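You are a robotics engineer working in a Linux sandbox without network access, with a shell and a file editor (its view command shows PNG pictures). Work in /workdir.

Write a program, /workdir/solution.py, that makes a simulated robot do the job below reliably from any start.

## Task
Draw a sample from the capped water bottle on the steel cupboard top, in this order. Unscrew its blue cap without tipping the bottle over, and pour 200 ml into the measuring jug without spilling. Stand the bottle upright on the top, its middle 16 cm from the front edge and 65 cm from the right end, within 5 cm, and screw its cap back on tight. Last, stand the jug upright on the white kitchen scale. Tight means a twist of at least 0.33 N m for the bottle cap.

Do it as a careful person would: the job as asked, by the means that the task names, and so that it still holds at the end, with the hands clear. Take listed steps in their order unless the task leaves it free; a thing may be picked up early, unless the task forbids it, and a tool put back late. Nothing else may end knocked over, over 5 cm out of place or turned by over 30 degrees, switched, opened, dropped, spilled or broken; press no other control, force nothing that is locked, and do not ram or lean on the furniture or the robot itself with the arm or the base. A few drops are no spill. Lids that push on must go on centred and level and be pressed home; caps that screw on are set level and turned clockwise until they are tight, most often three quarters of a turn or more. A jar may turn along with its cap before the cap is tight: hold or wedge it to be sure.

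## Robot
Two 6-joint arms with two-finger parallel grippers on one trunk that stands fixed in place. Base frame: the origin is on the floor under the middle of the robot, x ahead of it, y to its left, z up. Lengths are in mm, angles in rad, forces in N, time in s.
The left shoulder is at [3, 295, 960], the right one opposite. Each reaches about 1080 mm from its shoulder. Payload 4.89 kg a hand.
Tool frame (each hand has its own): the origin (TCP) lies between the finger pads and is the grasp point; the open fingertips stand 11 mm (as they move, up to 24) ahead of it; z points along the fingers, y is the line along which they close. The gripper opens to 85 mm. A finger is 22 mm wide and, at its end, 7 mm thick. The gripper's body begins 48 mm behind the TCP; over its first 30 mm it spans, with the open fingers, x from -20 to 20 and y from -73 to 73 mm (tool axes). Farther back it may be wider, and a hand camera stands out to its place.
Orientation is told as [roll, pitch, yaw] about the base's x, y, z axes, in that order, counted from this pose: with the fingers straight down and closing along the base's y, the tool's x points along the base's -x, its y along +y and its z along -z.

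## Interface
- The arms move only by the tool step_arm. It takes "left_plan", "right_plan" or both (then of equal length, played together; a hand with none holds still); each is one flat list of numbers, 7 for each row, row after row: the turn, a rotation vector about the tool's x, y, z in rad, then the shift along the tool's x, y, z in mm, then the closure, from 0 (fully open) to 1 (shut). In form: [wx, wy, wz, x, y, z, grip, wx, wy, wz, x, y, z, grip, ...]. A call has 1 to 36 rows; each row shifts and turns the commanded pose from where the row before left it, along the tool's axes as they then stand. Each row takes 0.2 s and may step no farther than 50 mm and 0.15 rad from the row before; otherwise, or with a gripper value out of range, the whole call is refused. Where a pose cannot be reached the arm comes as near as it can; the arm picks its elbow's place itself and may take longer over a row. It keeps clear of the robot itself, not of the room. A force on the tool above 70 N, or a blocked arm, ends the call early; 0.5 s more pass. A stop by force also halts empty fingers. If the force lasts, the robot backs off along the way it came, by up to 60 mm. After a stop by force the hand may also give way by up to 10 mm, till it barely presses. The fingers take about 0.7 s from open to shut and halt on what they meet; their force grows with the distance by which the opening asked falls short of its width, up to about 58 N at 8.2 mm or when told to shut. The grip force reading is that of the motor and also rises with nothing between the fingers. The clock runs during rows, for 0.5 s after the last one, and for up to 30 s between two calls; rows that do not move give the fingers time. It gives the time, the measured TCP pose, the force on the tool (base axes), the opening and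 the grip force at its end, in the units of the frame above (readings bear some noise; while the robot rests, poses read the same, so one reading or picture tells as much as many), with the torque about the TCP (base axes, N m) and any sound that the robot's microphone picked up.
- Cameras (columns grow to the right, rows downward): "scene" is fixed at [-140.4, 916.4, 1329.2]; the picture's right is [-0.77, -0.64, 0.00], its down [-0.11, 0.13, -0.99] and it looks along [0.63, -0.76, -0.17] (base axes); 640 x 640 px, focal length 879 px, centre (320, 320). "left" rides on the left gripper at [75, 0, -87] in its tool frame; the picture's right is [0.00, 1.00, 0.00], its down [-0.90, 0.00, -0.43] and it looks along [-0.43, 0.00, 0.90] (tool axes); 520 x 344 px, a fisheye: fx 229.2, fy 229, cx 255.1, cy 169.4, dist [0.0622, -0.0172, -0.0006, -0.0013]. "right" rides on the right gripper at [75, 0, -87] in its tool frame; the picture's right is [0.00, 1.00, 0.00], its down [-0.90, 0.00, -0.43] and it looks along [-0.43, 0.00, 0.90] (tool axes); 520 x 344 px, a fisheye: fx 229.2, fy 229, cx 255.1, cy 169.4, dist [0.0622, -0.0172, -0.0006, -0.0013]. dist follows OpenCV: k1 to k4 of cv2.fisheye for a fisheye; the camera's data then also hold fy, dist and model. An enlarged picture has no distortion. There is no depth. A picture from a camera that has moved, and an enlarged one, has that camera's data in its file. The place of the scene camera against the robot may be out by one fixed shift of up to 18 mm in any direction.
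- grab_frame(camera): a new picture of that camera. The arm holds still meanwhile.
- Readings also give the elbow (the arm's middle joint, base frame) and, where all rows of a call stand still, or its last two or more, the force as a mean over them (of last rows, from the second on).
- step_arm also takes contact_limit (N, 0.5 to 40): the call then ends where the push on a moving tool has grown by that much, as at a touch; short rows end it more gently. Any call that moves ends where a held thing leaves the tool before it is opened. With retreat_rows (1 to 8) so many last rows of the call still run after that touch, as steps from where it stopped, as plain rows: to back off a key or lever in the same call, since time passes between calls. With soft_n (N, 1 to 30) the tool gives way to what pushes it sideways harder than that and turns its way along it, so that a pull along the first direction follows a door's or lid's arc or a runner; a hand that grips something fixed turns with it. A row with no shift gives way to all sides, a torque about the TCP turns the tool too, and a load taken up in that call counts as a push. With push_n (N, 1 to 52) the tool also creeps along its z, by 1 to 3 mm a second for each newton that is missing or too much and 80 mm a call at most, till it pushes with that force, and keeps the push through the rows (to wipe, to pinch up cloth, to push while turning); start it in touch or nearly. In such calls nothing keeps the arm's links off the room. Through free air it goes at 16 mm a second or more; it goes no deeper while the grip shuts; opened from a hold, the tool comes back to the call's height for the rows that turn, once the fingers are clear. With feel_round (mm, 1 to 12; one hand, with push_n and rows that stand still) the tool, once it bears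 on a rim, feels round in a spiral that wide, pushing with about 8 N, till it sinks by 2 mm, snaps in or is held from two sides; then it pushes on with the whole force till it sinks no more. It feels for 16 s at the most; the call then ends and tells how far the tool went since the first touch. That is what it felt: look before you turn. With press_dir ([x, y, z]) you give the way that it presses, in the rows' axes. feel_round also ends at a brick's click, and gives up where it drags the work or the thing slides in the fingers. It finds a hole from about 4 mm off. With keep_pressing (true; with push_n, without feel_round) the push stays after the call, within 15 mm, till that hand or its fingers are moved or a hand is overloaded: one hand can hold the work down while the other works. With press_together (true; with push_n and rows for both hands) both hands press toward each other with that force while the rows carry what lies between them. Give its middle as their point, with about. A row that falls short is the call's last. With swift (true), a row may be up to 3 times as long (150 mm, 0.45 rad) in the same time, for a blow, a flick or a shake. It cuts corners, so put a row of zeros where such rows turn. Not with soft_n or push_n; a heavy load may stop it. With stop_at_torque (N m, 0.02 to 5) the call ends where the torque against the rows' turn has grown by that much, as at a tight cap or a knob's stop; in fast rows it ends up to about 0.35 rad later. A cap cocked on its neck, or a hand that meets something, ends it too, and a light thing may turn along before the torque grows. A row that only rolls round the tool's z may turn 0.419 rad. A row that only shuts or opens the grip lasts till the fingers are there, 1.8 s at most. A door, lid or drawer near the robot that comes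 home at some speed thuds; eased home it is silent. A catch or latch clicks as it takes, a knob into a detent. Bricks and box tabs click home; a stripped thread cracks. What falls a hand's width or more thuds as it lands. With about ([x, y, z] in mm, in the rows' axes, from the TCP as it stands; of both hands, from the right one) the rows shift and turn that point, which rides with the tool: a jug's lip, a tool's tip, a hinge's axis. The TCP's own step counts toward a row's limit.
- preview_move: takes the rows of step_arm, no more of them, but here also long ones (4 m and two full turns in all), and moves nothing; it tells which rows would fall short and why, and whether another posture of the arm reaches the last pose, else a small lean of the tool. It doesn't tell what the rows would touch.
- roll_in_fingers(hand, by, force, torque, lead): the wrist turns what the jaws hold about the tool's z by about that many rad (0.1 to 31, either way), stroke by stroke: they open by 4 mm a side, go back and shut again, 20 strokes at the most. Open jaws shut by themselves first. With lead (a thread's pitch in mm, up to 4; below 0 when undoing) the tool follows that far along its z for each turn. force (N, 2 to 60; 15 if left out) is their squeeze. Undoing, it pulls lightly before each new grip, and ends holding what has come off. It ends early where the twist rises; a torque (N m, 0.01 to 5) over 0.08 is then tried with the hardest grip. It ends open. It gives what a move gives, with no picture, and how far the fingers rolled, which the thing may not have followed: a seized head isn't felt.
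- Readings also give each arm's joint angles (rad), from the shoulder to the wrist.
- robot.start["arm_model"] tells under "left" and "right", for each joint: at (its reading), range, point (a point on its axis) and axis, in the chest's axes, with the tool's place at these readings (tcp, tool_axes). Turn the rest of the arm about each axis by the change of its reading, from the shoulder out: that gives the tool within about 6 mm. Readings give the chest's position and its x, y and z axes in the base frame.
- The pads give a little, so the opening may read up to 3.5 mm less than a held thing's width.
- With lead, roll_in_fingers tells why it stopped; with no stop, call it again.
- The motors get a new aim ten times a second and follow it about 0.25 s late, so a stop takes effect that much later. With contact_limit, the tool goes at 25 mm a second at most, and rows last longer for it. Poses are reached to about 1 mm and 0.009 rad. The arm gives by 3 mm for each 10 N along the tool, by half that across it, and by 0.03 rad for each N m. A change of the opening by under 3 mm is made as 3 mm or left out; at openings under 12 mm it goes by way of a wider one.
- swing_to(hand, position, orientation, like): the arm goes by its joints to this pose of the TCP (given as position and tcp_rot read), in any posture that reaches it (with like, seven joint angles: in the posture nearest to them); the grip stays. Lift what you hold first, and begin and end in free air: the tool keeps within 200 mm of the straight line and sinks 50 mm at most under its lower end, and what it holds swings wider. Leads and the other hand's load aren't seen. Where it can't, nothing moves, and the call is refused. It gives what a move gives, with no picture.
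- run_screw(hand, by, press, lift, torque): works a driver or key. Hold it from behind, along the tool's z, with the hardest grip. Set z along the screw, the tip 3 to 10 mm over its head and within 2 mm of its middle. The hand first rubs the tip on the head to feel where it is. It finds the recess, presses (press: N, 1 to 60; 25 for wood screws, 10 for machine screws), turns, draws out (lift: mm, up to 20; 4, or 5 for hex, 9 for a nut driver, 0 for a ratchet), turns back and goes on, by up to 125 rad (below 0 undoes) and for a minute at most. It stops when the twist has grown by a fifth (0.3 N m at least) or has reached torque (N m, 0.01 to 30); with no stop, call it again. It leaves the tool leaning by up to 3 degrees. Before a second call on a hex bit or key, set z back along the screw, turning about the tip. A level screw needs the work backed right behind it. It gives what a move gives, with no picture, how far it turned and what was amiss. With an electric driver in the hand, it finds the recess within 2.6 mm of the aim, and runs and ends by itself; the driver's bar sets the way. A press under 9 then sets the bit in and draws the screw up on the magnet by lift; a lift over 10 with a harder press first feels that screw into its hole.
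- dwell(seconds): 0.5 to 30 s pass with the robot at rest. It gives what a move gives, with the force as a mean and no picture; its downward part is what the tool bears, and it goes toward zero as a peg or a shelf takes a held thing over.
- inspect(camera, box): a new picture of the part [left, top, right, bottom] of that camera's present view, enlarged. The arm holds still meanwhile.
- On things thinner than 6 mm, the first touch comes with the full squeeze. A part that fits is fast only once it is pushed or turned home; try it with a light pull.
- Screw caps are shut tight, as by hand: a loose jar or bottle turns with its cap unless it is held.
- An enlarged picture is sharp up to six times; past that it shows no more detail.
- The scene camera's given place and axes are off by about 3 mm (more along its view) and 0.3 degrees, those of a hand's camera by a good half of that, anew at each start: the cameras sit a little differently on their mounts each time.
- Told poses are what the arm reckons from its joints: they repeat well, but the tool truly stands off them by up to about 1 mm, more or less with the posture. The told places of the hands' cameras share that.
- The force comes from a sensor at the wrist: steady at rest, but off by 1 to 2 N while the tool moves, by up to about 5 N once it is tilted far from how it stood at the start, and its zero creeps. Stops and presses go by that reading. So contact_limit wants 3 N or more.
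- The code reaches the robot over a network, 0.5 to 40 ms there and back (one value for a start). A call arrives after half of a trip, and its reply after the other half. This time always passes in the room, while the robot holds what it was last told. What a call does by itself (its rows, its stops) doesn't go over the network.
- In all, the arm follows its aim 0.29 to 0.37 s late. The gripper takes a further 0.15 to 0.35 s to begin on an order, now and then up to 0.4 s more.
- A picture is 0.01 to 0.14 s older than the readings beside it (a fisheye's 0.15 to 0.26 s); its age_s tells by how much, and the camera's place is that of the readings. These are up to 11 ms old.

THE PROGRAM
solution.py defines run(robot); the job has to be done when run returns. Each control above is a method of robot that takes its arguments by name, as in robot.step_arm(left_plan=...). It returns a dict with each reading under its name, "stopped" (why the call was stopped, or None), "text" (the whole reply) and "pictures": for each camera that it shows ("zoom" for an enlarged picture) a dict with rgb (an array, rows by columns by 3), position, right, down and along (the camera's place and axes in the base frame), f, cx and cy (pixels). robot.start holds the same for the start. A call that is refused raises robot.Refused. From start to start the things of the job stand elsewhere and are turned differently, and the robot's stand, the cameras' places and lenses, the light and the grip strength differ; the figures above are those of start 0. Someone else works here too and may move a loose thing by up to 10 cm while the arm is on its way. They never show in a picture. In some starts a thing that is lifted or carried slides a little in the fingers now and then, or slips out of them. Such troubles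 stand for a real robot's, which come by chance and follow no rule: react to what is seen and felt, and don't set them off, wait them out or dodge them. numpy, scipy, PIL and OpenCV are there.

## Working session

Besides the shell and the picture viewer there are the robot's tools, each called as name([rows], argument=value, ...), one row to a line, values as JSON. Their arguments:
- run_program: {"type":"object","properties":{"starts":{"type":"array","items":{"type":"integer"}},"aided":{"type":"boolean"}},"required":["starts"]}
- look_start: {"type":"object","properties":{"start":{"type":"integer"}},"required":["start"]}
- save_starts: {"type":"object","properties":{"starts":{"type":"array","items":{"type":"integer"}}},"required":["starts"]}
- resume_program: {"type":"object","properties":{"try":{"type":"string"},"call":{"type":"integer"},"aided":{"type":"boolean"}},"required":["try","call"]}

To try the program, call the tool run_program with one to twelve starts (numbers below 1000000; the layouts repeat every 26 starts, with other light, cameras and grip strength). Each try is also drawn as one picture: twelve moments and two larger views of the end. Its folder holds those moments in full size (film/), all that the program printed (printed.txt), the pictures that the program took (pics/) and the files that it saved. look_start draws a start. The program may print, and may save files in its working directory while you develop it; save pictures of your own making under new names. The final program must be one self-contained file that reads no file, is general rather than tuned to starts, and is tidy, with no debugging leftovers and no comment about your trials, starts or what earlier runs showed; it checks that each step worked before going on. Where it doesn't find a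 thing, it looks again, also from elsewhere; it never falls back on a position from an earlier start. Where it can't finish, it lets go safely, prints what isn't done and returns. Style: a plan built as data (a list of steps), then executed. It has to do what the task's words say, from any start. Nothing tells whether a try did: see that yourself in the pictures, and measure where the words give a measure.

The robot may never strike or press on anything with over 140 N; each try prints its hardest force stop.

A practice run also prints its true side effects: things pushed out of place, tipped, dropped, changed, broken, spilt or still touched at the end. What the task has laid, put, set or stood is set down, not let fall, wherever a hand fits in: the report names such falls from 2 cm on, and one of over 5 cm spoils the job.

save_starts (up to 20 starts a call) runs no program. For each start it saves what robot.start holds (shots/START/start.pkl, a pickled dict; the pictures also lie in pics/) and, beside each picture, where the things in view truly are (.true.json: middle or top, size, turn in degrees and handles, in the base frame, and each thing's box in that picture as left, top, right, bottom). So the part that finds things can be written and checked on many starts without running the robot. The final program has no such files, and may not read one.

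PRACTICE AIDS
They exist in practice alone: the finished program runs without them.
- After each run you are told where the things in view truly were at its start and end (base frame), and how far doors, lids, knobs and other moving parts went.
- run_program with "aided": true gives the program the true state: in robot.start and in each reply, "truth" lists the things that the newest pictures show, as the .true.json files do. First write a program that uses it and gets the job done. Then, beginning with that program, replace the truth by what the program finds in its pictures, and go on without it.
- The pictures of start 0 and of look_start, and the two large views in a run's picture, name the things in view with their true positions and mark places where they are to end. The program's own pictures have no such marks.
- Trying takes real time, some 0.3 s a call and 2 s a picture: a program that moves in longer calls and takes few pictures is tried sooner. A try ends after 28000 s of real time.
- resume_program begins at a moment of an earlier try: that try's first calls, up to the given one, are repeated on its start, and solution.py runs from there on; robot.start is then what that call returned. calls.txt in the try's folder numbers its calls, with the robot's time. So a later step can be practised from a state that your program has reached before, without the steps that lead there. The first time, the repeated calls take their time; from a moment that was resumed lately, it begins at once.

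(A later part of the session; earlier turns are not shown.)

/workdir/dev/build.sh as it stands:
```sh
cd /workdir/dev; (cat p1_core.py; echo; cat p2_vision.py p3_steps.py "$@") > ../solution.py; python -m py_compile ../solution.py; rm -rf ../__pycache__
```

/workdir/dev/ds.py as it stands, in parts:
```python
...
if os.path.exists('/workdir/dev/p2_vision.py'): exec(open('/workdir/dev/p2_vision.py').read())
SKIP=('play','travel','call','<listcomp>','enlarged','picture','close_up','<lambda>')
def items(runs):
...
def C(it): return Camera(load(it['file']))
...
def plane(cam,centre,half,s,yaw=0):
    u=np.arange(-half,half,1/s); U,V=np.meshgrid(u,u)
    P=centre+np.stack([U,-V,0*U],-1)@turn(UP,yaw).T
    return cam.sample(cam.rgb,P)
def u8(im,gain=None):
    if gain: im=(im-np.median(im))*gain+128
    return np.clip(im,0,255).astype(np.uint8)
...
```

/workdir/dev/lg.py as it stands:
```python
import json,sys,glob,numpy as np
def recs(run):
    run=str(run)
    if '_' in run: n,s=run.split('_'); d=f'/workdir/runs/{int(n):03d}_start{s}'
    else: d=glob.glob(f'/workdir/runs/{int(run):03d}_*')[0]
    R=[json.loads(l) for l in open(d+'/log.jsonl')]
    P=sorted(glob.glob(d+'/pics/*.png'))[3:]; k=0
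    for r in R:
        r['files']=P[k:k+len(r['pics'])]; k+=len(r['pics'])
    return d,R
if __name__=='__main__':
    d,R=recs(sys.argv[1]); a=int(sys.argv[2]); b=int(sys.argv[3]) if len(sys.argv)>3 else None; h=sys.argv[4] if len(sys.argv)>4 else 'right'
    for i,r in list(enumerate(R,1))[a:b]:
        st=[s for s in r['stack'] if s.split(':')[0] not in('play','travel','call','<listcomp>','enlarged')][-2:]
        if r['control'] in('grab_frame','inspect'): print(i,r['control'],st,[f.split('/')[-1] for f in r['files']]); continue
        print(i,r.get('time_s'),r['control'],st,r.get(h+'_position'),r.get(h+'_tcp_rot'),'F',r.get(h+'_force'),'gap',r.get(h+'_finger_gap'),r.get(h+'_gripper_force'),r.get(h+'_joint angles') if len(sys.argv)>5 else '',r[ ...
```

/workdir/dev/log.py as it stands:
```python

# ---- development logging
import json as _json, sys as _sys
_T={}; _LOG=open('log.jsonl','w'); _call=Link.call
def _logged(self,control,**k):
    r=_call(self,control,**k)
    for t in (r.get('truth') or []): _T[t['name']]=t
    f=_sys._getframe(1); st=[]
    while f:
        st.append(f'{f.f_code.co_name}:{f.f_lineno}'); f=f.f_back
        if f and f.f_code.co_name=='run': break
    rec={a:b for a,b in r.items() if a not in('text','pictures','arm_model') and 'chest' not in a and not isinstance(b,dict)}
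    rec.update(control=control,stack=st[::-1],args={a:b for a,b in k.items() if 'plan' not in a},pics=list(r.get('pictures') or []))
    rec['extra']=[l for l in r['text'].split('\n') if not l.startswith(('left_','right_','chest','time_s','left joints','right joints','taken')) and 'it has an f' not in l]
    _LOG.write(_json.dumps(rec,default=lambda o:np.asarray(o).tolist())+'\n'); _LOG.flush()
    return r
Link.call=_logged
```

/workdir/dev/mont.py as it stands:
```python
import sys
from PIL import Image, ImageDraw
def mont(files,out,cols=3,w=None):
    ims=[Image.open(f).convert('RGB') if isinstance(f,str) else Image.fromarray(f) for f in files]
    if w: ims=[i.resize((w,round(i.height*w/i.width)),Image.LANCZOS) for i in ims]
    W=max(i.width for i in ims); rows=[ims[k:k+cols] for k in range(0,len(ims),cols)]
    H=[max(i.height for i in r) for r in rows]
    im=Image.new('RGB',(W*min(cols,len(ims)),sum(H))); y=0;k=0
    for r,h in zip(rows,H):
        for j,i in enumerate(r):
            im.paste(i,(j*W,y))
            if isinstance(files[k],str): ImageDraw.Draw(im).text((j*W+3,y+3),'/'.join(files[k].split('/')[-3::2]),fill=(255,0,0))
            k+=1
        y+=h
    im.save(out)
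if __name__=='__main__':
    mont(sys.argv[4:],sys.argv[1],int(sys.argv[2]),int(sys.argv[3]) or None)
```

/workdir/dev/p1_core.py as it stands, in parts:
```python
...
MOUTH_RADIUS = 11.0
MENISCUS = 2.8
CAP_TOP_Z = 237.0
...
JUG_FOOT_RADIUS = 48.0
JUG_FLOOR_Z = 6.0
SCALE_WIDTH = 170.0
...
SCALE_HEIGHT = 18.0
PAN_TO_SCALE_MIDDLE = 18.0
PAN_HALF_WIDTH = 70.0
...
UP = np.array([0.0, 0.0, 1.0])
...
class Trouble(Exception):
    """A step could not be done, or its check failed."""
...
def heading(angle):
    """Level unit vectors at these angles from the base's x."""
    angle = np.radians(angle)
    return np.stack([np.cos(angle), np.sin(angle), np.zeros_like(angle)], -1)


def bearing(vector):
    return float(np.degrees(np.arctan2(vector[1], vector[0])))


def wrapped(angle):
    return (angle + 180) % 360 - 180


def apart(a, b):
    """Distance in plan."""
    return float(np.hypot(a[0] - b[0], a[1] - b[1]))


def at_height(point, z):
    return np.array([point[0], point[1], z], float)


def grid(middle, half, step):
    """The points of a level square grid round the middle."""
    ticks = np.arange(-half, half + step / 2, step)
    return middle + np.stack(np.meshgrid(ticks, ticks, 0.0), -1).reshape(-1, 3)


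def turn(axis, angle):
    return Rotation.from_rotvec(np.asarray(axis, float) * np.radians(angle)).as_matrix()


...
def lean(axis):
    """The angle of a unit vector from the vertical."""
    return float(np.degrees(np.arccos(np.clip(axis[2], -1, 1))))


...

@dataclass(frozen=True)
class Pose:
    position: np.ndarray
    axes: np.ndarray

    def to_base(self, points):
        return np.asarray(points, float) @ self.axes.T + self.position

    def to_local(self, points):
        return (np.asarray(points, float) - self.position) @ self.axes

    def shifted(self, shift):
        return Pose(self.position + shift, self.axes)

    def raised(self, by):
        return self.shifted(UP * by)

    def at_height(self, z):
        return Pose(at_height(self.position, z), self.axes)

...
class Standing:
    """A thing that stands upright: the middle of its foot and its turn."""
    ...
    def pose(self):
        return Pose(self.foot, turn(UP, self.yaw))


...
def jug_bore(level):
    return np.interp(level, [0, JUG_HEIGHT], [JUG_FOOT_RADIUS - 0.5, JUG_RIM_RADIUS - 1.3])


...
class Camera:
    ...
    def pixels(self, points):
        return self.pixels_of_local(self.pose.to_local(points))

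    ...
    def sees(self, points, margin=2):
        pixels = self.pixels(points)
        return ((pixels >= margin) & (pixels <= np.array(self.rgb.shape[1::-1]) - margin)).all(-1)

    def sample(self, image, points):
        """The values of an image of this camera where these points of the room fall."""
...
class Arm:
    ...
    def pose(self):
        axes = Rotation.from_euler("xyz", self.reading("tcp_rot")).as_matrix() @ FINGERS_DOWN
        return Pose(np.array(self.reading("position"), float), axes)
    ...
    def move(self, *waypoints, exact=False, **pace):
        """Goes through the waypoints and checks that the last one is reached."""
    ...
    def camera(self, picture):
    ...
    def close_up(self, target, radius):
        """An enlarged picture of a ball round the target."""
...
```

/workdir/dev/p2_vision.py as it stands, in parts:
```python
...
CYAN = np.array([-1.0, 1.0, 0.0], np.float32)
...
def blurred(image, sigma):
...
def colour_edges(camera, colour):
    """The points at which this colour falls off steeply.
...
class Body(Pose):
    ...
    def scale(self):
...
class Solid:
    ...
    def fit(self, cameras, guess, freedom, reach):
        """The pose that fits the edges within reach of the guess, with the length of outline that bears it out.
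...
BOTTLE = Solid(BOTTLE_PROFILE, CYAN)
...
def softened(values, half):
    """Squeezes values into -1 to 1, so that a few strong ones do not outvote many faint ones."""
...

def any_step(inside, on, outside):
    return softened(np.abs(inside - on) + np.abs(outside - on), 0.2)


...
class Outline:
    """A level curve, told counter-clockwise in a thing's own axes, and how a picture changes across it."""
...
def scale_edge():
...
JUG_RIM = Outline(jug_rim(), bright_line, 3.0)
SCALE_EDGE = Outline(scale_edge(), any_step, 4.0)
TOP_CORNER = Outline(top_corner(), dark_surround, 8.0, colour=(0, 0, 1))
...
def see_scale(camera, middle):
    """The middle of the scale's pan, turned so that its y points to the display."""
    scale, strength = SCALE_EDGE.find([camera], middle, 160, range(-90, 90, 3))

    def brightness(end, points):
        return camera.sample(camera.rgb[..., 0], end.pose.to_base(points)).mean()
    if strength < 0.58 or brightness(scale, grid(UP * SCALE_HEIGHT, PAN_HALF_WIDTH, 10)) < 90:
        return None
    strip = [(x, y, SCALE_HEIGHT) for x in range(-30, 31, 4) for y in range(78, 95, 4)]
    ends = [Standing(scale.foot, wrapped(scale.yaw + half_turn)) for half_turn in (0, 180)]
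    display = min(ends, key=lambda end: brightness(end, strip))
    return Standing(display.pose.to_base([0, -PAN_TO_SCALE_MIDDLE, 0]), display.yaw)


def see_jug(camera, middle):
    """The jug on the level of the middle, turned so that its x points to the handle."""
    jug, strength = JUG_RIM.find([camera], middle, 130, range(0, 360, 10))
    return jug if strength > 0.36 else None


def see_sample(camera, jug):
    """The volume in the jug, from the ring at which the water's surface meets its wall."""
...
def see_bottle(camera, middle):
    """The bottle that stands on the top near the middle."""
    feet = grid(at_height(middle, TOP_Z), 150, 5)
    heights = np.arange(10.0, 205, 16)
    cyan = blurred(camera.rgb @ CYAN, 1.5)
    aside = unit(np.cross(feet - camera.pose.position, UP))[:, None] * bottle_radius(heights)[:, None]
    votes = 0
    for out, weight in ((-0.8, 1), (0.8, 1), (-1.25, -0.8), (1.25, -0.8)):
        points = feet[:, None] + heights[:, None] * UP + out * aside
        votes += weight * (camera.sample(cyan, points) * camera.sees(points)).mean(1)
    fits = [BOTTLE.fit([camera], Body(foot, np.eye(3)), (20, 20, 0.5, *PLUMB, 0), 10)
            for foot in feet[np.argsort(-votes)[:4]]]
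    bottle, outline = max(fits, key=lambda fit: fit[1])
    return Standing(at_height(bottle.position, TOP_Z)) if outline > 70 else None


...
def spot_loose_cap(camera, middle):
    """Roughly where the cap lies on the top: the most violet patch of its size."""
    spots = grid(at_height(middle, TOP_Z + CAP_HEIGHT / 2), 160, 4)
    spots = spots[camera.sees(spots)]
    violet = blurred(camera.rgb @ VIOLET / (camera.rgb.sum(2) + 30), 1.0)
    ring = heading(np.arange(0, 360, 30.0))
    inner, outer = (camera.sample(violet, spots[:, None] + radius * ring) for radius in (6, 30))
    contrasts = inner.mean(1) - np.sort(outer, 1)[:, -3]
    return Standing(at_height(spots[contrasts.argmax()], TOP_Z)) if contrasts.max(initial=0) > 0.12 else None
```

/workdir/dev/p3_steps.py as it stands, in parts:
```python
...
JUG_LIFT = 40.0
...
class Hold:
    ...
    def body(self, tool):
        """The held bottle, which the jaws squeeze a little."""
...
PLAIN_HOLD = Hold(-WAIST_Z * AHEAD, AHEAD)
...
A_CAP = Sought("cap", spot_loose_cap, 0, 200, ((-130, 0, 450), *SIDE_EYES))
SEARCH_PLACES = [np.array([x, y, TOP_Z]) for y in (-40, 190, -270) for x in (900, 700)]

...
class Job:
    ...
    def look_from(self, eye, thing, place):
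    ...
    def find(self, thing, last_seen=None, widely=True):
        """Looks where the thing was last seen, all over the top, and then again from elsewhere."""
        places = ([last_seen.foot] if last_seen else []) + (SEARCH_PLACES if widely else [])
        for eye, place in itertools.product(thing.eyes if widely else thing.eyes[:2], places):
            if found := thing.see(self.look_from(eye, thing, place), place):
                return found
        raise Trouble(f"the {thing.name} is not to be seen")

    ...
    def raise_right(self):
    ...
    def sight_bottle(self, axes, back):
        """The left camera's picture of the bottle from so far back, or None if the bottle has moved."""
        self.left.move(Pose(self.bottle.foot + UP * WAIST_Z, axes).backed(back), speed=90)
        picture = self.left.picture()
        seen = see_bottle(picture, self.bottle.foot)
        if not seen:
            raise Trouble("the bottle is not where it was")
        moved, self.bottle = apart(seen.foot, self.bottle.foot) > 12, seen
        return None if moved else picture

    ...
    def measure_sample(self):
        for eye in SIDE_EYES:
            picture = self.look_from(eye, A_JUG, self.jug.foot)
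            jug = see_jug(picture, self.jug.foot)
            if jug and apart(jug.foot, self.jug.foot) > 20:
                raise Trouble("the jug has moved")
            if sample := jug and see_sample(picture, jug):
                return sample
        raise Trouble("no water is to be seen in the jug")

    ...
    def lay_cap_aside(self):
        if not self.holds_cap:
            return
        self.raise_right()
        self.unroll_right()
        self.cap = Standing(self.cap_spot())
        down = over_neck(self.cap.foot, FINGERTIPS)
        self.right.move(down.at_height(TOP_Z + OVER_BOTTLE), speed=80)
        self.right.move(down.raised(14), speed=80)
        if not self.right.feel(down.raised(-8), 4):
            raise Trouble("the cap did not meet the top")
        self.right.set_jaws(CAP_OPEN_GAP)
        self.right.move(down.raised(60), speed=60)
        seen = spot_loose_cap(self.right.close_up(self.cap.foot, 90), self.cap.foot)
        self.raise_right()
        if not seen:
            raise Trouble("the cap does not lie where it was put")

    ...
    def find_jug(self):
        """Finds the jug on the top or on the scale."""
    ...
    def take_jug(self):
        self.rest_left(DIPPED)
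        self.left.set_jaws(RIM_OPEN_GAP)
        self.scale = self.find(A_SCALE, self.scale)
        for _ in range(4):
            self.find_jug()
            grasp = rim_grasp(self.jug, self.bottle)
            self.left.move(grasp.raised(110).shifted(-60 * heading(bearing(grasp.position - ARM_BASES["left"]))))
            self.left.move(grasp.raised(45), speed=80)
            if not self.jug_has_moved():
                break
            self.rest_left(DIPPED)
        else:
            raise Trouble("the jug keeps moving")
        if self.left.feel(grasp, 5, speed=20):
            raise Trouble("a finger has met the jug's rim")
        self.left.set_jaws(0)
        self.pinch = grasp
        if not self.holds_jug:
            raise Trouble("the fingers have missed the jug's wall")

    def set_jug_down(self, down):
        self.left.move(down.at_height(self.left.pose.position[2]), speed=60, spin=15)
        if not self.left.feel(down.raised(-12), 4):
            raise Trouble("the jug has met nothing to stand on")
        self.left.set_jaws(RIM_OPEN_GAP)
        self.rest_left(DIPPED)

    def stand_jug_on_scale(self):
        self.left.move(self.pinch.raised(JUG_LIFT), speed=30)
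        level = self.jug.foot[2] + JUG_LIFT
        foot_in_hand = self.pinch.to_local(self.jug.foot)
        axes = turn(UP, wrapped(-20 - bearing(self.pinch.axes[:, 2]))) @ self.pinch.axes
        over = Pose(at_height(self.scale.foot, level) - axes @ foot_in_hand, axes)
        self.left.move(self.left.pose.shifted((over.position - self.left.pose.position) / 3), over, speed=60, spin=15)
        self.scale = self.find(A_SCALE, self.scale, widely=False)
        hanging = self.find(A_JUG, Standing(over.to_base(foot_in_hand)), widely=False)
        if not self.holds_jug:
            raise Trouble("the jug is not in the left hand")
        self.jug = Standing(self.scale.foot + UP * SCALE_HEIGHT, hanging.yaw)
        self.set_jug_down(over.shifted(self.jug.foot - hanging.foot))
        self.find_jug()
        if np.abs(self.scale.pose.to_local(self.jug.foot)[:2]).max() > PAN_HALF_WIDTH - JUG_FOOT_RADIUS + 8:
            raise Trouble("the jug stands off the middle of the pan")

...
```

```bash
cd /workdir/dev; python - <<'E'
def sub(f,pairs):
    s=open(f).read()
    for a,b in pairs:
        assert s.count(a)==1,(f,a,s.count(a)); s=s.replace(a,b)
    open(f,'w').write(s)
open('edit.py','w').write('''def sub(f,pairs):
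    s=open(f).read()
    for a,b in pairs:
        assert s.count(a)==1,(f,a,s.count(a)); s=s.replace(a,b)
    open(f,'w').write(s)
def between(f,a,b,new):
    s=open(f).read(); assert s.count(a)==1,(a,s.count(a)); i=s.index(a); j=s.index(b,i+1) if b else len(s)
    open(f,'w').write(s[:i]+new+s[j:])
''')
from edit import *
sub('p1_core.py',[("MENISCUS = 2.8","MENISCUS = 2.3"),("JUG_FLOOR_Z = 6.0","JUG_FLOOR_Z = 5.2")])
sub('p2_vision.py',[('''def any_step(inside, on, outside):
    return softened(np.abs(inside - on) + np.abs(outside - on), 0.2)
''','''def bright_inside(inside, on, outside):
    return softened(inside - np.minimum(on, outside), 0.2)
'''),("Outline(scale_edge(), any_step, 4.0)","Outline(scale_edge(), bright_inside, 4.0, colour=(1, 0, 0))"),
('''    if strength < 0.58 or brightness(scale, grid(UP * SCALE_HEIGHT, PAN_HALF_WIDTH, 10)) < 90:
        return None
''','''    white = brightness(scale, grid(UP * SCALE_HEIGHT, PAN_HALF_WIDTH, 10)) > 90
'''),
("-PAN_TO_SCALE_MIDDLE, 0]), display.yaw)","-PAN_TO_SCALE_MIDDLE, 0]), display.yaw), strength * white"),
('its y points to the display."""','its y points to the display, and how well it shows."""'),
('its x points to the handle."""','its x points to the handle, and how well it shows."""'),
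('''    jug, strength = JUG_RIM.find([camera], middle, 130, range(0, 360, 10))
    return jug if strength > 0.36 else None
''','''    return JUG_RIM.find([camera], middle, 130, range(0, 360, 10))
'''),
('on the top near the middle."""','on the top near the middle, and the length of outline that shows."""'),
("TOP_Z)) if outline > 70 else None","TOP_Z)), outline"),
('the most violet patch of its size."""','the most violet patch of its size, and its contrast."""'),
("    spots = spots[camera.sees(spots)]\n",""),
("contrasts = inner.mean(1) - np.sort(outer, 1)[:, -3]","contrasts = (inner.mean(1) - np.sort(outer, 1)[:, -3]) * camera.sees(spots)"),
("TOP_Z)) if contrasts.max(initial=0) > 0.12 else None","TOP_Z)), contrasts.max()"),
])
between('p3_steps.py','@dataclass(frozen=True)\nclass Sought','SEARCH_PLACES =','''@dataclass(frozen=True)
class Sought:
    """How to look for a thing: its finder with the marks of a faint and a clear sighting, and the close-ups."""
    name: str
    see: Callable
    faint: float
    clear: float
    height: float
    radius: float
    eyes: tuple


SIDE_EYES = ((-260, -235, 460), (-160, -330, 490))
FRONT_EYES = ((-200, -60, 490), (-280, -150, 500))
A_BOTTLE = Sought("bottle", see_bottle, 50, 90, 110, 240, FRONT_EYES + SIDE_EYES)
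A_JUG = Sought("jug", see_jug, 0.26, 0.42, 110, 190, SIDE_EYES + FRONT_EYES)
A_SCALE = Sought("scale", see_scale, 0.47, 0.58, 40, 240, SIDE_EYES + FRONT_EYES)
A_CAP = Sought("cap", spot_loose_cap, 0.08, 0.12, 0, 200, ((-130, 0, 450), *SIDE_EYES))
''')
between('p3_steps.py','            if found := thing.see(self.look_from','        raise Trouble(f"the {thing.name}','''            found, strength = thing.see(self.look_from(eye, thing, place), place)
            if strength > thing.faint and apart(found.foot, place) > 30 and widely:
                found, strength = thing.see(self.look_from(eye, thing, found.foot), found.foot)
            expected = last_seen and apart(found.foot, last_seen.foot) < 10
            if strength > (thing.faint if expected else thing.clear):
                return found
''')
sub('p3_steps.py',[('''        seen = see_bottle(picture, self.bottle.foot)
        if not seen:''','''        seen, outline = see_bottle(picture, self.bottle.foot)
        if outline < A_BOTTLE.clear:'''),
('''            jug = see_jug(picture, self.jug.foot)
            if jug and apart(jug.foot, self.jug.foot) > 20:
                raise Trouble("the jug has moved")
            if sample := jug and see_sample(picture, jug):
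''','''            jug, strength = see_jug(picture, self.jug.foot)
            if strength > A_JUG.clear and apart(jug.foot, self.jug.foot) > 20:
                raise Trouble("the jug has moved")
            if sample := see_sample(picture, jug if strength > A_JUG.clear else self.jug):
'''),
('''        seen = spot_loose_cap(self.right.close_up(self.cap.foot, 90), self.cap.foot)
        self.raise_right()
        if not seen:''','''        _, contrast = spot_loose_cap(self.right.close_up(self.cap.foot, 90), self.cap.foot)
        self.raise_right()
        if contrast < A_CAP.faint:'''),
('''        self.left.move(down.at_height(self.left.pose.position[2]), speed=60, spin=15)
        if not self.left.feel''','''        self.left.move(down.at_height(self.left.pose.position[2]), speed=60, spin=15)
        if not self.left.feel'''),
])
between('p3_steps.py','    def stand_jug_on_scale','        self.find_jug()\n        if np.abs','''    def stand_jug_on_scale(self):
        lifted = self.pinch.raised(JUG_LIFT)
        axes = turn(UP, wrapped(-20 - bearing(self.pinch.axes[:, 2]))) @ self.pinch.axes

        def on_pan():
            return Pose(self.scale.foot + UP * SCALE_HEIGHT - axes @ self.pinch.to_local(self.jug.foot), axes)
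        over = on_pan().at_height(lifted.position[2])
        self.left.move(lifted, speed=30)
        self.left.move(lifted.shifted((over.position - lifted.position) / 3), over, speed=60, spin=15)
        self.scale = self.find(A_SCALE, self.scale, widely=False)
        if not self.holds_jug:
            raise Trouble("the jug is not in the left hand")
        self.set_jug_down(on_pan())
        self.jug = Standing(self.scale.foot + UP * SCALE_HEIGHT)
''')
E
sh build.sh log.py dbg.py
```

```text
(no output)
```

run_program(starts=[0,9])

```text
start 0: the program ran to its end; ended at 487 s after 225 calls; force stops 0; side effects: none; picture: runs/021_start0/film.png
truly, at the start (base frame, mm): capped water bottle middle [752.0, -81.0, 1017.0], turned -71.0 degrees; measuring jug middle [996.0, 27.0, 972.0], turned -178.0 degrees; packing cupboard top top [842.0, -100.0, 900.0], turned -90.0 degrees; kitchen scale pan top [665.0, 194.0, 918.0], turned 180.0 degrees; bottle cap middle [752.0, -81.0, 1130.0], turned -71.0 degrees
truly, at the end (base frame, mm): capped water bottle middle [709.0, -152.0, 1017.0], turned -67.0 degrees; measuring jug middle [645.0, 193.0, 990.0], turned 174.0 degrees; packing cupboard top top [842.0, -100.0, 900.0], turned -90.0 degrees; kitchen scale pan top [665.0, 194.0, 918.0], turned -180.0 degrees; kitchen scale tare button middle [610.0, 298.0, 919.0], slid to -0.0 (shut 0.0, open 2.0); kitchen scale middle [665.0, 212.0, 909.0], turned -180.0 degrees; bottle cap middle [709.0, -152.0, 1130.0], turned -73.0 degrees; sponge middle [688.0, 500.0, 916.0]
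truly, parts that move: kitchen scale tare button slides from 0 (shut) to 2 (open) mm: -0 at the start, -0 to -0 on the way, -0 at the end; descaler spray trigger turns from 0 (shut) to 20 (open) degrees: -0 at the start, -0 to -0 on the way, -0 at the end
', [1009.1, 26.9, 900.0], -179, np.float64(0.64))
    measure_sample (np.float64(176.0), 'tilt', 87.49, 'reckoned', np.float64(251.8), 'V0', 498)
    find ('JUG_RIM', [1008.8, 26.6, 900.0], -178, np.float64(0.65))
    measure_sample (np.float64(172.9), 'tilt', 87.99, 'reckoned', np.float64(265.8), 'V0', 498)
    find ('JUG_RIM', [1009.1, 26.8, 900.0], -178, np.float64(0.64))
    measure_sample (np.float64(199.1), 'tilt', 30.1, 'reckoned', np.float64(-70.8), 'V0', 498)
The jug holds 199 ml.
== stand the bottle on its place 275.7 call 117
Trouble while trying to stand the bottle on its place: the bottle is not in the left hand.
    measure_hold ([1.8, -2.4, 1.8], [-0.2, -3.5], 46.8, 28.0)
    feel ('left', True, [747.9, -79.0, 1038.8])
    measure_hold ([2.3, -2.5, 0.7], [-0.3, 1.4], 48.4, 32.1)
    measure_hold ([2.4, -2.5, 0.8], [-0.3, 1.6], 48.4, 31.5)
    measure_hold ([2.3, -2.4, 1.2], [-0.3, 1.6], 48.0, 31.4)
    feel ('left', True, [701.8, -149.6, 1038.0])
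    measure_hold ([1.7, -2.5, 4.2], [-0.9, 1.5], 48.4, 32.3)
== set the cap on the bottle 325.3 call 155
    find_mouth ([710.2, -152.7, 900.0], [704.3, -148.2, 900.0])
    find ('cap', [779.2, -258.8, 900.0])
    fit ('CAP', [782.9, -260.2, 899.9], 0.0, 54)
    fit ('CAP', [712.1, -153.2, 1143.5], 0.7, 87)
    seating_pose [708.3, -152.3, 1154.2]
    feel ('right', True, [708.0, -151.8, 1151.6])
== screw the cap tight 369.6 call 178
    roll_cap (('the twist at the wrist rose to the torque asked for', 6.144), [709.6, -152.2, 1145.9], 27.4)
    fit ('CAP', [710.2, -152.0, 1122.9], 1.3, 111)
The cap bears 0.62 N m.
== let go of the bottle 418.8 call 188
    find ('bottle', [710.3, -150.1, 900.0])
== take hold of the jug 441.1 call 199
    find ('SCALE_EDGE', [659.9, 210.9, 900.0], 0, np.float64(0.94))
    find ('scale', [659.9, 192.9, 900.0])
    find ('JUG_RIM', [1009.6, 26.8, 900.0], -178, np.float64(0.54))
    find ('jug', [1009.6, 26.8, 900.0])
    find ('JUG_RIM', [1009.0, 26.4, 900.0], -178, np.float64(0.62))
    find ('jug', [1009.0, 26.4, 900.0])
    feel ('left', False, [1019.1, 81.9, 1037.3])
== stand the jug on the scale 459.2 call 210
    find ('SCALE_EDGE', [656.3, 207.0, 900.0], 0, np.float64(0.68))
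    find ('scale', [656.3, 189.0, 900.0])
    feel ('left', True, [674.3, 243.5, 1055.8])
    find ('JUG_RIM', [657.3, 189.6, 918.0], 174, np.float64(0.85))
    find ('jug', [657.3, 189.6, 918.0])
== clear the hands 481.2 call 221
    find ('bottle', [707.2, -152.8, 900.0])
The job is done.

start 9: the program ran to its end; ended at 386 s after 168 calls; force stops 0; side effects: none; picture: runs/021_start9/film.png
truly, at the start (base frame, mm): capped water bottle middle [685.0, -69.0, 1017.0], turned -26.0 degrees; measuring jug middle [785.0, 70.0, 972.0], turned 180.0 degrees; packing cupboard top top [842.0, -100.0, 900.0], turned -90.0 degrees; kitchen scale pan top [665.0, 194.0, 918.0], turned 180.0 degrees; bottle cap middle [685.0, -69.0, 1130.0], turned -26.0 degrees
truly, at the end (base frame, mm): capped water bottle middle [688.0, -75.0, 1017.0], turned -20.0 degrees; measuring jug middle [785.0, 70.0, 972.0], turned 180.0 degrees; packing cupboard top top [842.0, -100.0, 900.0], turned -90.0 degrees; kitchen scale pan top [665.0, 194.0, 918.0], turned 180.0 degrees; kitchen scale tare button middle [610.0, 298.0, 919.0], slid to -0.0 (shut 0.0, open 2.0); kitchen scale middle [665.0, 212.0, 909.0], turned 180.0 degrees
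truly, parts that move: kitchen scale tare button slides from 0 (shut) to 2 (open) mm: -0 at the start, -0 to -0 on the way, -0 at the end; descaler spray trigger turns from 0 (shut) to 20 (open) degrees: -0 at the start, -0 to -0 on the way, -0 at the end
   find ('JUG_RIM', [795.6, 68.6, 900.0], -180, np.float64(0.91))
    measure_sample (np.float64(223.1), 'tilt', 84.55, 'reckoned', np.float64(214.1), 'V0', 542)
    find ('JUG_RIM', [795.6, 68.7, 900.0], 180, np.float64(0.94))
    measure_sample (np.float64(225.4), 'tilt', 30.03, 'reckoned', np.float64(-26.6), 'V0', 542)
The jug holds 225 ml.
Trouble while trying to pour 200 ml into the jug: the sample is off its measure.
    measure_hold ([5.1, 2.1, 0.9], [-0.0, 0.7], 46.4, 31.6)
    feel ('left', True, [684.9, -69.2, 1036.6])
    measure_hold ([3.3, 1.9, 1.6], [0.5, 0.9], 46.9, 31.1)
    find ('JUG_RIM', [795.3, 68.9, 900.0], 180, np.float64(0.93))
    find ('jug', [795.3, 68.9, 900.0])
    measure_hold ([3.3, 1.9, 1.9], [0.6, 1.0], 46.9, 31.1)
    best_pouring (-10, 0, 0, [206, 223, 233])
    measure_hold ([3.9, 1.9, 2.3], [0.5, 1.5], 46.9, 31.6)
    find ('JUG_RIM', [795.6, 69.2, 900.0], 179, np.float64(0.94))
    find ('jug', [795.6, 69.2, 900.0])
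    best_pouring (-10, 0, 0, [208, 224, 234])
    find ('JUG_RIM', [795.5, 68.7, 900.0], -180, np.float64(0.94))
    measure_sample (np.float64(223.9), 'tilt', 30.24, 'reckoned', np.float64(-26.6), 'V0', 542)
The jug holds 224 ml.
Trouble while trying to pour 200 ml into the jug: the sample is off its measure.
    measure_hold ([3.0, 2.3, 1.5], [0.1, 0.9], 46.9, 31.4)
    feel ('left', True, [684.0, -69.1, 1038.4])
    measure_hold ([3.3, 2.2, 1.6], [0.4, 1.0], 46.9, 30.9)
    find ('JUG_RIM', [797.0, 69.7, 900.0], 180, np.float64(0.93))
    find ('jug', [797.0, 69.7, 900.0])
    measure_hold ([3.4, 1.9, 1.8], [0.4, 1.1], 46.4, 31.0)
    best_pouring (-10, 0, 0, [205, 222, 232])
    measure_hold ([3.4, 1.3, 2.1], [0.4, 1.6], 46.4, 30.2)
    find ('JUG_RIM', [796.4, 68.5, 900.0], 180, np.float64(0.94))
    find ('jug', [796.4, 68.5, 900.0])
    best_pouring (-10, 0, 0, [207, 223, 233])
    find ('JUG_RIM', [795.5, 68.7, 900.0], 180, np.float64(0.94))
    measure_sample (np.float64(226.2), 'tilt', 30.3, 'reckoned', np.float64(-26.6), 'V0', 542)
The jug holds 226 ml.
Trouble while trying to pour 200 ml into the jug: the sample is off its measure.
    measure_hold ([2.9, 2.0, 1.6], [0.2, 1.2], 46.4, 30.6)
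    feel ('left', True, [683.6, -70.6, 1038.6])
    measure_hold ([3.6, 2.0, 4.2], [0.4, 0.8], 46.4, 32.3)
Not done: pour 200 ml into the jug; stand the bottle on its place; set the cap on the bottle; screw the cap tight; let go of the bottle; take hold of the jug; stand the jug on the scale; clear the hands.
```

```bash
cd /workdir/runs; for r in 021_start0 021_start9; do echo "#### $r"; grep -v -E "JUG_RIM|SCALE_EDGE" $r/printed.txt | sed 's/np.float64//g' | head -36; done; cd ../dev; python - <<'E'
from ds import *
D=items(['21_0','21_9'])
sel=[i for i in D if 'measure_sample' in i['name'] and i['k']<7][:10]+[i for i in D if i['run']=='21_0' and 'stand_bottle' in i['name']][:1]
import glob
mont([i['file'] for i in sel]+[sorted(glob.glob('/workdir/runs/021_start0/pics/*.png'))[-1]],'/tmp/a.png',4,400)
E
```

```text
#### 021_start0
== find the things on the top 0.0 call 0
    find ('TOP_CORNER', [540.6, -797.7, 900.0], 0, (0.9))
    find ('jug', [1010.8, 27.3, 900.0])
    find ('scale', [659.3, 188.8, 900.0])
    find ('bottle', [748.7, -82.7, 900.0])
== take hold of the bottle 26.6 call 22
    find ('bottle', [746.1, -82.0, 900.0])
Trouble while trying to take hold of the bottle: the bottle is not in the left hand.
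== bring the bottle within the right hand's reach 56.8 call 44
== unscrew the cap 56.8 call 44
    fit ('CAP', [754.2, -80.8, 1121.2], 0.0, 107)
    fit ('CAP', [753.7, -81.9, 1121.0], 0.0, 105)
    find_cap_on_neck (array([ 753.98213364,  -81.34931453, 1123.        ]), [-0.5, -0.4, 1.9])
    roll_cap (('it has come off its thread and is still held', 8.901), [754.5, -80.0, 1154.4], 30.5)
== lay the cap aside 121.4 call 55
    feel ('right', True, [783.1, -259.2, 922.9])
== pour 200 ml into the jug 142.0 call 64
    find ('jug', [1010.5, 27.5, 900.0])
Trouble while trying to pour 200 ml into the jug: the bottle is not in the left hand.
    measure_hold ([2.5, -2.4, 1.7], [-0.1, 0.9], 48.0, 30.1)
    feel ('left', True, [748.7, -79.5, 1038.0])
    measure_hold ([2.3, -2.3, 2.2], [-0.8, 1.2], 48.0, 29.2)
    find ('jug', [1009.9, 28.9, 900.0])
    measure_hold ([2.2, -2.2, 2.5], [-0.7, 1.3], 48.0, 29.4)
    best_pouring (-10, 12, 0, [23, 27, 55])
    measure_hold ([-6.2, -2.4, 7.5], [0.4, -4.5], 48.0, 33.5)
    find ('jug', [1009.5, 27.4, 900.0])
    best_pouring (-20, 12, 15, [26, 32, 58])
    measure_sample ((69.9), 'tilt', 82.92, 'reckoned', (126.6), 'V0', 498)
    measure_sample ((158.4), 'tilt', 86.58, 'reckoned', (226.5), 'V0', 498)
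    measure_sample ((176.0), 'tilt', 87.49, 'reckoned', (251.8), 'V0', 498)
    measure_sample ((172.9), 'tilt', 87.99, 'reckoned', (265.8), 'V0', 498)
    measure_sample ((199.1), 'tilt', 30.1, 'reckoned', (-70.8), 'V0', 498)
The jug holds 199 ml.
== stand the bottle on its place 275.7 call 117
Trouble while trying to stand the bottle on its place: the bottle is not in the left hand.
#### 021_start9
== find the things on the top 0.0 call 0
    find ('TOP_CORNER', [537.6, -797.6, 900.0], 0, (0.89))
    find ('jug', [795.3, 68.9, 900.0])
    find ('scale', [656.7, 189.2, 900.0])
    find ('bottle', [679.8, -70.6, 900.0])
== take hold of the bottle 28.5 call 24
    find ('bottle', [680.6, -69.4, 900.0])
    measure_hold ([3.3, 2.0, 2.5], [0.6, 0.4], 49.3, 29.2)
== bring the bottle within the right hand's reach 46.1 call 36
== unscrew the cap 46.1 call 36
    fit ('CAP', [684.2, -71.4, 1122.9], 0.0, 108)
    fit ('CAP', [682.9, -71.7, 1122.0], 0.0, 110)
    find_cap_on_neck (array([ 683.55001646,  -71.51945875, 1123.        ]), [0.1, -0.7, 0.5])
    roll_cap (('it has come off its thread and is still held', 8.901), [684.9, -70.9, 1155.0], 21.3)
== lay the cap aside 112.8 call 47
    feel ('right', True, [780.6, -258.3, 922.7])
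== pour 200 ml into the jug 133.9 call 56
    find ('jug', [796.1, 69.4, 900.0])
    measure_hold ([4.6, 2.2, 1.9], [-0.4, 0.8], 46.9, 31.8)
    best_pouring (-10, 0, 0, [205, 221, 233])
    measure_hold ([5.2, 1.9, 2.0], [-0.4, 1.6], 46.4, 32.4)
    find ('jug', [796.0, 69.2, 900.0])
    best_pouring (-10, 0, 0, [208, 224, 234])
    measure_sample ((137.9), 'tilt', 81.33, 'reckoned', (131.7), 'V0', 542)
    measure_sample ((166.0), 'tilt', 83.06, 'reckoned', (174.2), 'V0', 542)
    measure_sample ((223.1), 'tilt', 84.55, 'reckoned', (214.1), 'V0', 542)
    measure_sample ((225.4), 'tilt', 30.03, 'reckoned', (-26.6), 'V0', 542)
The jug holds 225 ml.
Trouble while trying to pour 200 ml into the jug: the sample is off its measure.
    measure_hold ([5.1, 2.1, 0.9], [-0.0, 0.7], 46.4, 31.6)
    feel ('left', True, [684.9, -69.2, 1036.6])
    measure_hold ([3.3, 1.9, 1.6], [0.5, 0.9], 46.9, 31.1)
    find ('jug', [795.3, 68.9, 900.0])
    measure_hold ([3.3, 1.9, 1.9], [0.6, 1.0], 46.9, 31.1)
    best_pouring (-10, 0, 0, [206, 223, 233])
    measure_hold ([3.9, 1.9, 2.3], [0.5, 1.5], 46.9, 31.6)
```

View /tmp/a.png

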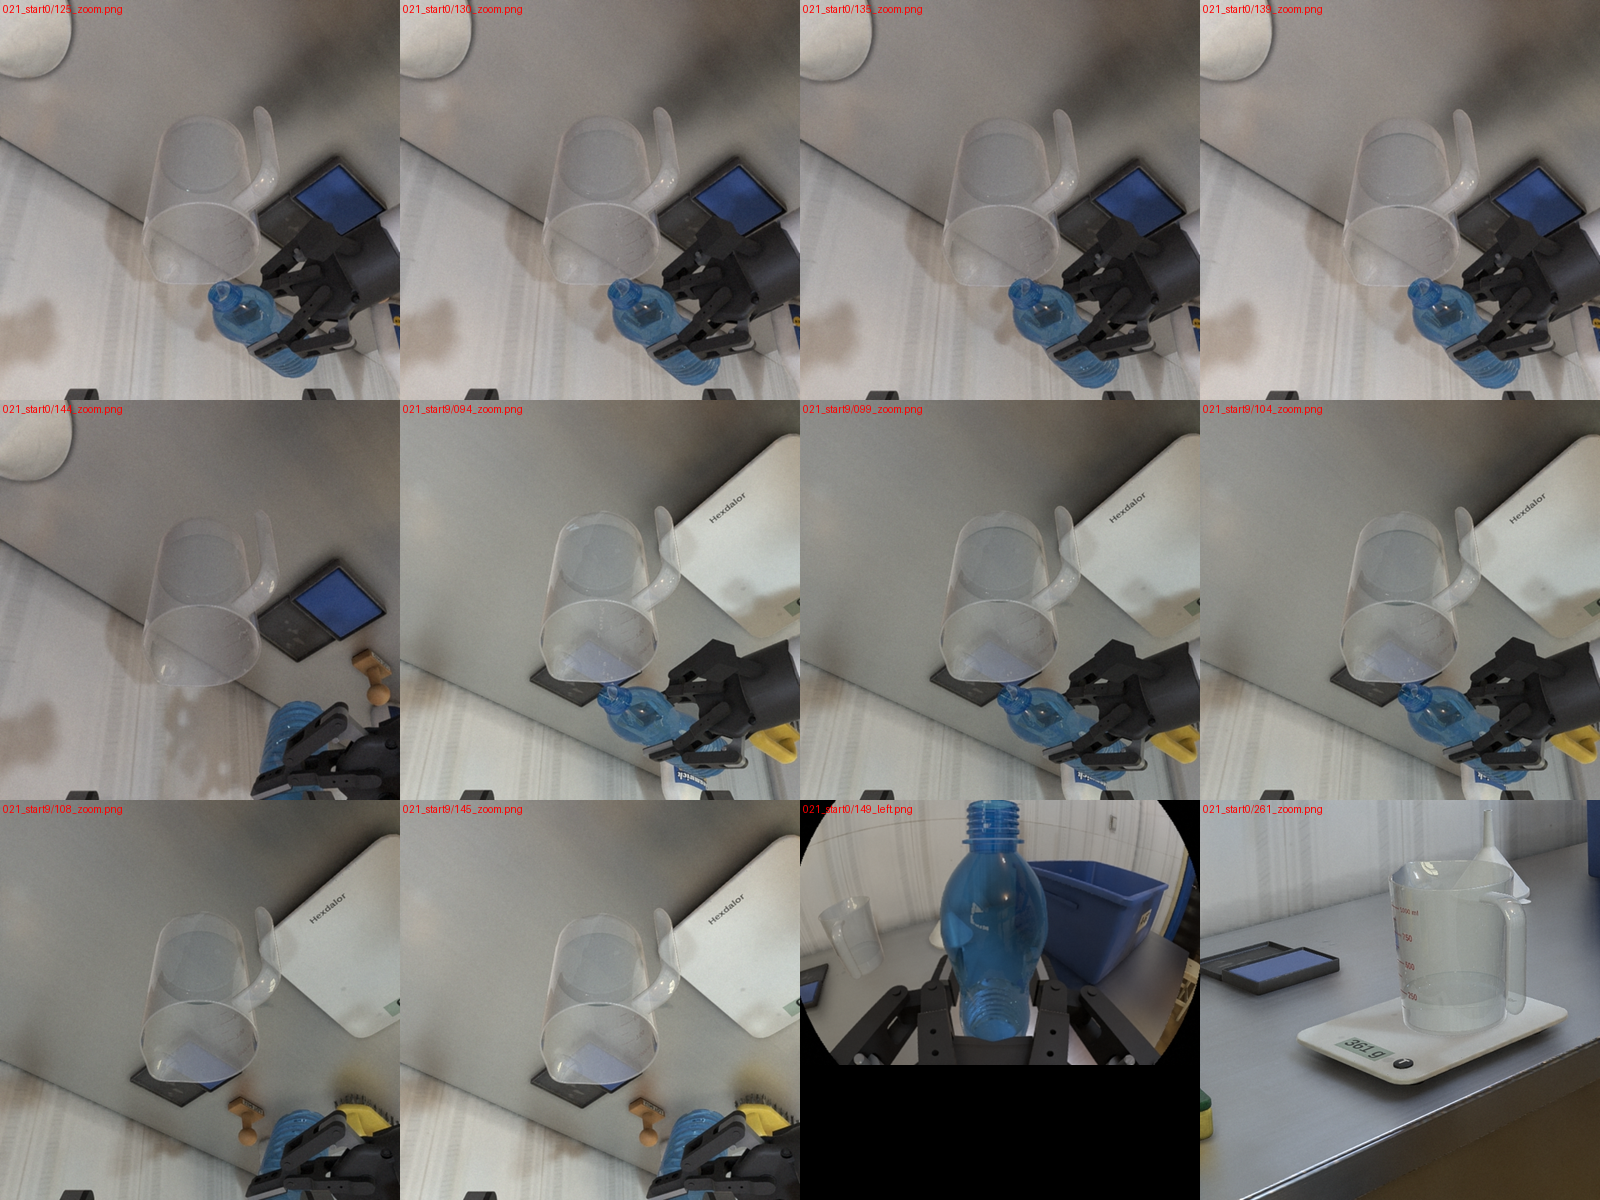

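```bash
cd /workdir/dev; cat >> ds.py <<'E'
exec(open('/workdir/dev/p3_steps.py').read())
E
sed -i "s/'<lambda>')/'<lambda>','g','_count','carry_out','run','look_from')/" ds.py
cat > t19.py <<'E'
from ds import *
D=items(['21_0','21_9']); ims=[]
for it in D:
    if it['name'].endswith('measure_hold') and it['run']=='21_0':
        t=it['left']; c=C(it); s=''
        for fr,re in (((6,2,6,3,3,.05),10),((4,2,4,2,2,.05),6)):
            b,n=BOTTLE.fit([c],PLAIN_HOLD.body(t),fr,re); s+=' %s %s %.2f %3.0f |'%(t.to_local(b.to_base(UP*138)).round(1),((b.axes[:,2]@t.axes)[1:]*57.3).round(1),b.squeeze,n)
        print(it['call'],it['name'][:30],round(lean(t.axes[:,0])),s)
        if len(ims)<8:
            im=cv2.resize(u8(c.rgb),None,fx=2,fy=2); e,st=colour_edges(c,CYAN)
            for u,k in zip(c.pixels(e[:,0]+100*e[:,1]),st): cv2.circle(im,tuple((u*2).astype(int)),1,(255,0,0) if k>4 else (255,255,0),-1)
            ims.append(im[:,320:720])
def curve(camera,jug):
    levels = np.arange(JUG_FLOOR_Z + 3, 50, 0.1)
    image = np.log(blurred(camera.rgb.mean(2), 1.0) + 10)
    inside, outside = (camera.sample(image, jug.foot + levels[:, None, None] * UP+ (jug_bore(levels) + out)[:, None, None] * heading(np.arange(0, 360, 3.0))) for out in (-1.2, 1.2))
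    return levels,softened(outside - inside, 0.04)
im2=[]
for it in D:
    if 'measure_sample' in it['name'] and it['k']<6:
        c=C(it); j,q=see_jug(c,np.array([1010,27,900.]) if it['run']=='21_0' else np.array([796,69,900.])); L,S=curve(c,j); lv=L[S.mean(1).argmax()]
        print(it['run'],it['k'],lv.round(1),S.mean(1).max().round(2),bearing(c.pose.position-j.foot))
        im2.append(np.hstack([u8(plane(c,j.foot+UP*lv,70,1.5),3),cv2.resize(u8(np.repeat(S[::-1,:,None]*127+128,3,2)),(110,210))]))
mont(ims,'/tmp/a.png',8,200); mont(im2,'/tmp/b.png',5); mont(['/tmp/a.png','/tmp/b.png'],'/tmp/c.png',1)
E
python t19.py
```

```text
41 take_bottle/grip_bottle/measur 0  [ 2.1 -2.2  0.6] [-0.1  0.4] 0.87  72 | [ 2.1 -2.2  0.6] [-0.1  0.4] 0.87  72 |
69 pour/bring_bottle_to_jug/lift_ 0  [ 2.4 -2.5  1.1] [-0.1  0.8] 0.87 100 | [ 2.4 -2.5  1. ] [-0.1  0.8] 0.87 100 |
75 settle/clear_left/move_bottle/ 0  [ 2.5 -2.4  1.7] [-0.1  0.9] 0.87 103 | [ 2.5 -2.4  1.6] [-0.1  0.9] 0.87 102 |
82 settle/clear_left/move_bottle/ 0  [ 2.3 -2.3  2.2] [-0.8  1.2] 0.87 124 | [ 2.3 -2.3  2.1] [-0.8  1.1] 0.87 123 |
87 pour/bring_bottle_to_jug/lift_ 0  [ 2.2 -2.2  2.4] [-0.8  1.2] 0.87 109 | [ 2.2 -2.2  2.2] [-0.8  1.2] 0.87 109 |
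90 pour/bring_bottle_to_jug/measu 31  [-6.2 -2.4  7.5] [ 0.4 -4.6] 0.89 116 | [-6.1 -2.4  7. ] [ 0.4 -4.4] 0.89 112 |
121 stand_bottle/move_bottle/measu 5  [ 1.6 -2.2  1.7] [-0.3 -3. ] 0.87  93 | [ 1.6 -2.2  1.4] [-0.2 -2.7] 0.87  92 |
127 settle/clear_left/move_bottle/ 4  [ 1.9 -2.4  1.3] [-0.2 -3.3] 0.87 141 | [ 1.9 -2.4  1.2] [-0.2 -3.1] 0.87 140 |
140 settle/clear_left/move_bottle/ 0  [ 2.3 -2.5  0.7] [-0.3  1.4] 0.87 120 | [ 2.3 -2.5  0.8] [-0.3  1.4] 0.87 120 |
143 stand_bottle/move_bottle/lift_ 0  [ 2.4 -2.5  0.8] [-0.3  1.5] 0.87 118 | [ 2.3 -2.5  0.9] [-0.3  1.4] 0.87 118 |
146 stand_bottle/move_bottle/measu 1  [ 2.3 -2.4  1.2] [-0.4  1.5] 0.87 128 | [ 2.2 -2.4  1.2] [-0.3  1.4] 0.87 128 |
155 stand_bottle/move_bottle/grip_ 0  [ 1.7 -2.5  4.2] [-0.9  1.5] 0.87 126 | [ 1.7 -2.5  4.1] [-0.9  1.4] 0.87 125 |
21_0 1 14.9 0.62 -137.907785125452
21_0 2 26.8 0.67 -137.8856383131413
21_0 3 29.2 0.68 -137.8616437413807
21_0 4 31.5 0.5 -137.87898960990543
21_0 5 32.3 0.65 -137.90192796013105
21_9 1 24.0 0.75 -138.051156531399
21_9 2 27.6 0.51 -138.0225893473925
21_9 3 35.2 0.53 -137.99837726037333
21_9 4 35.3 0.69 -137.99790450654535
21_9 5 35.2 0.68 -138.01018516023476
```

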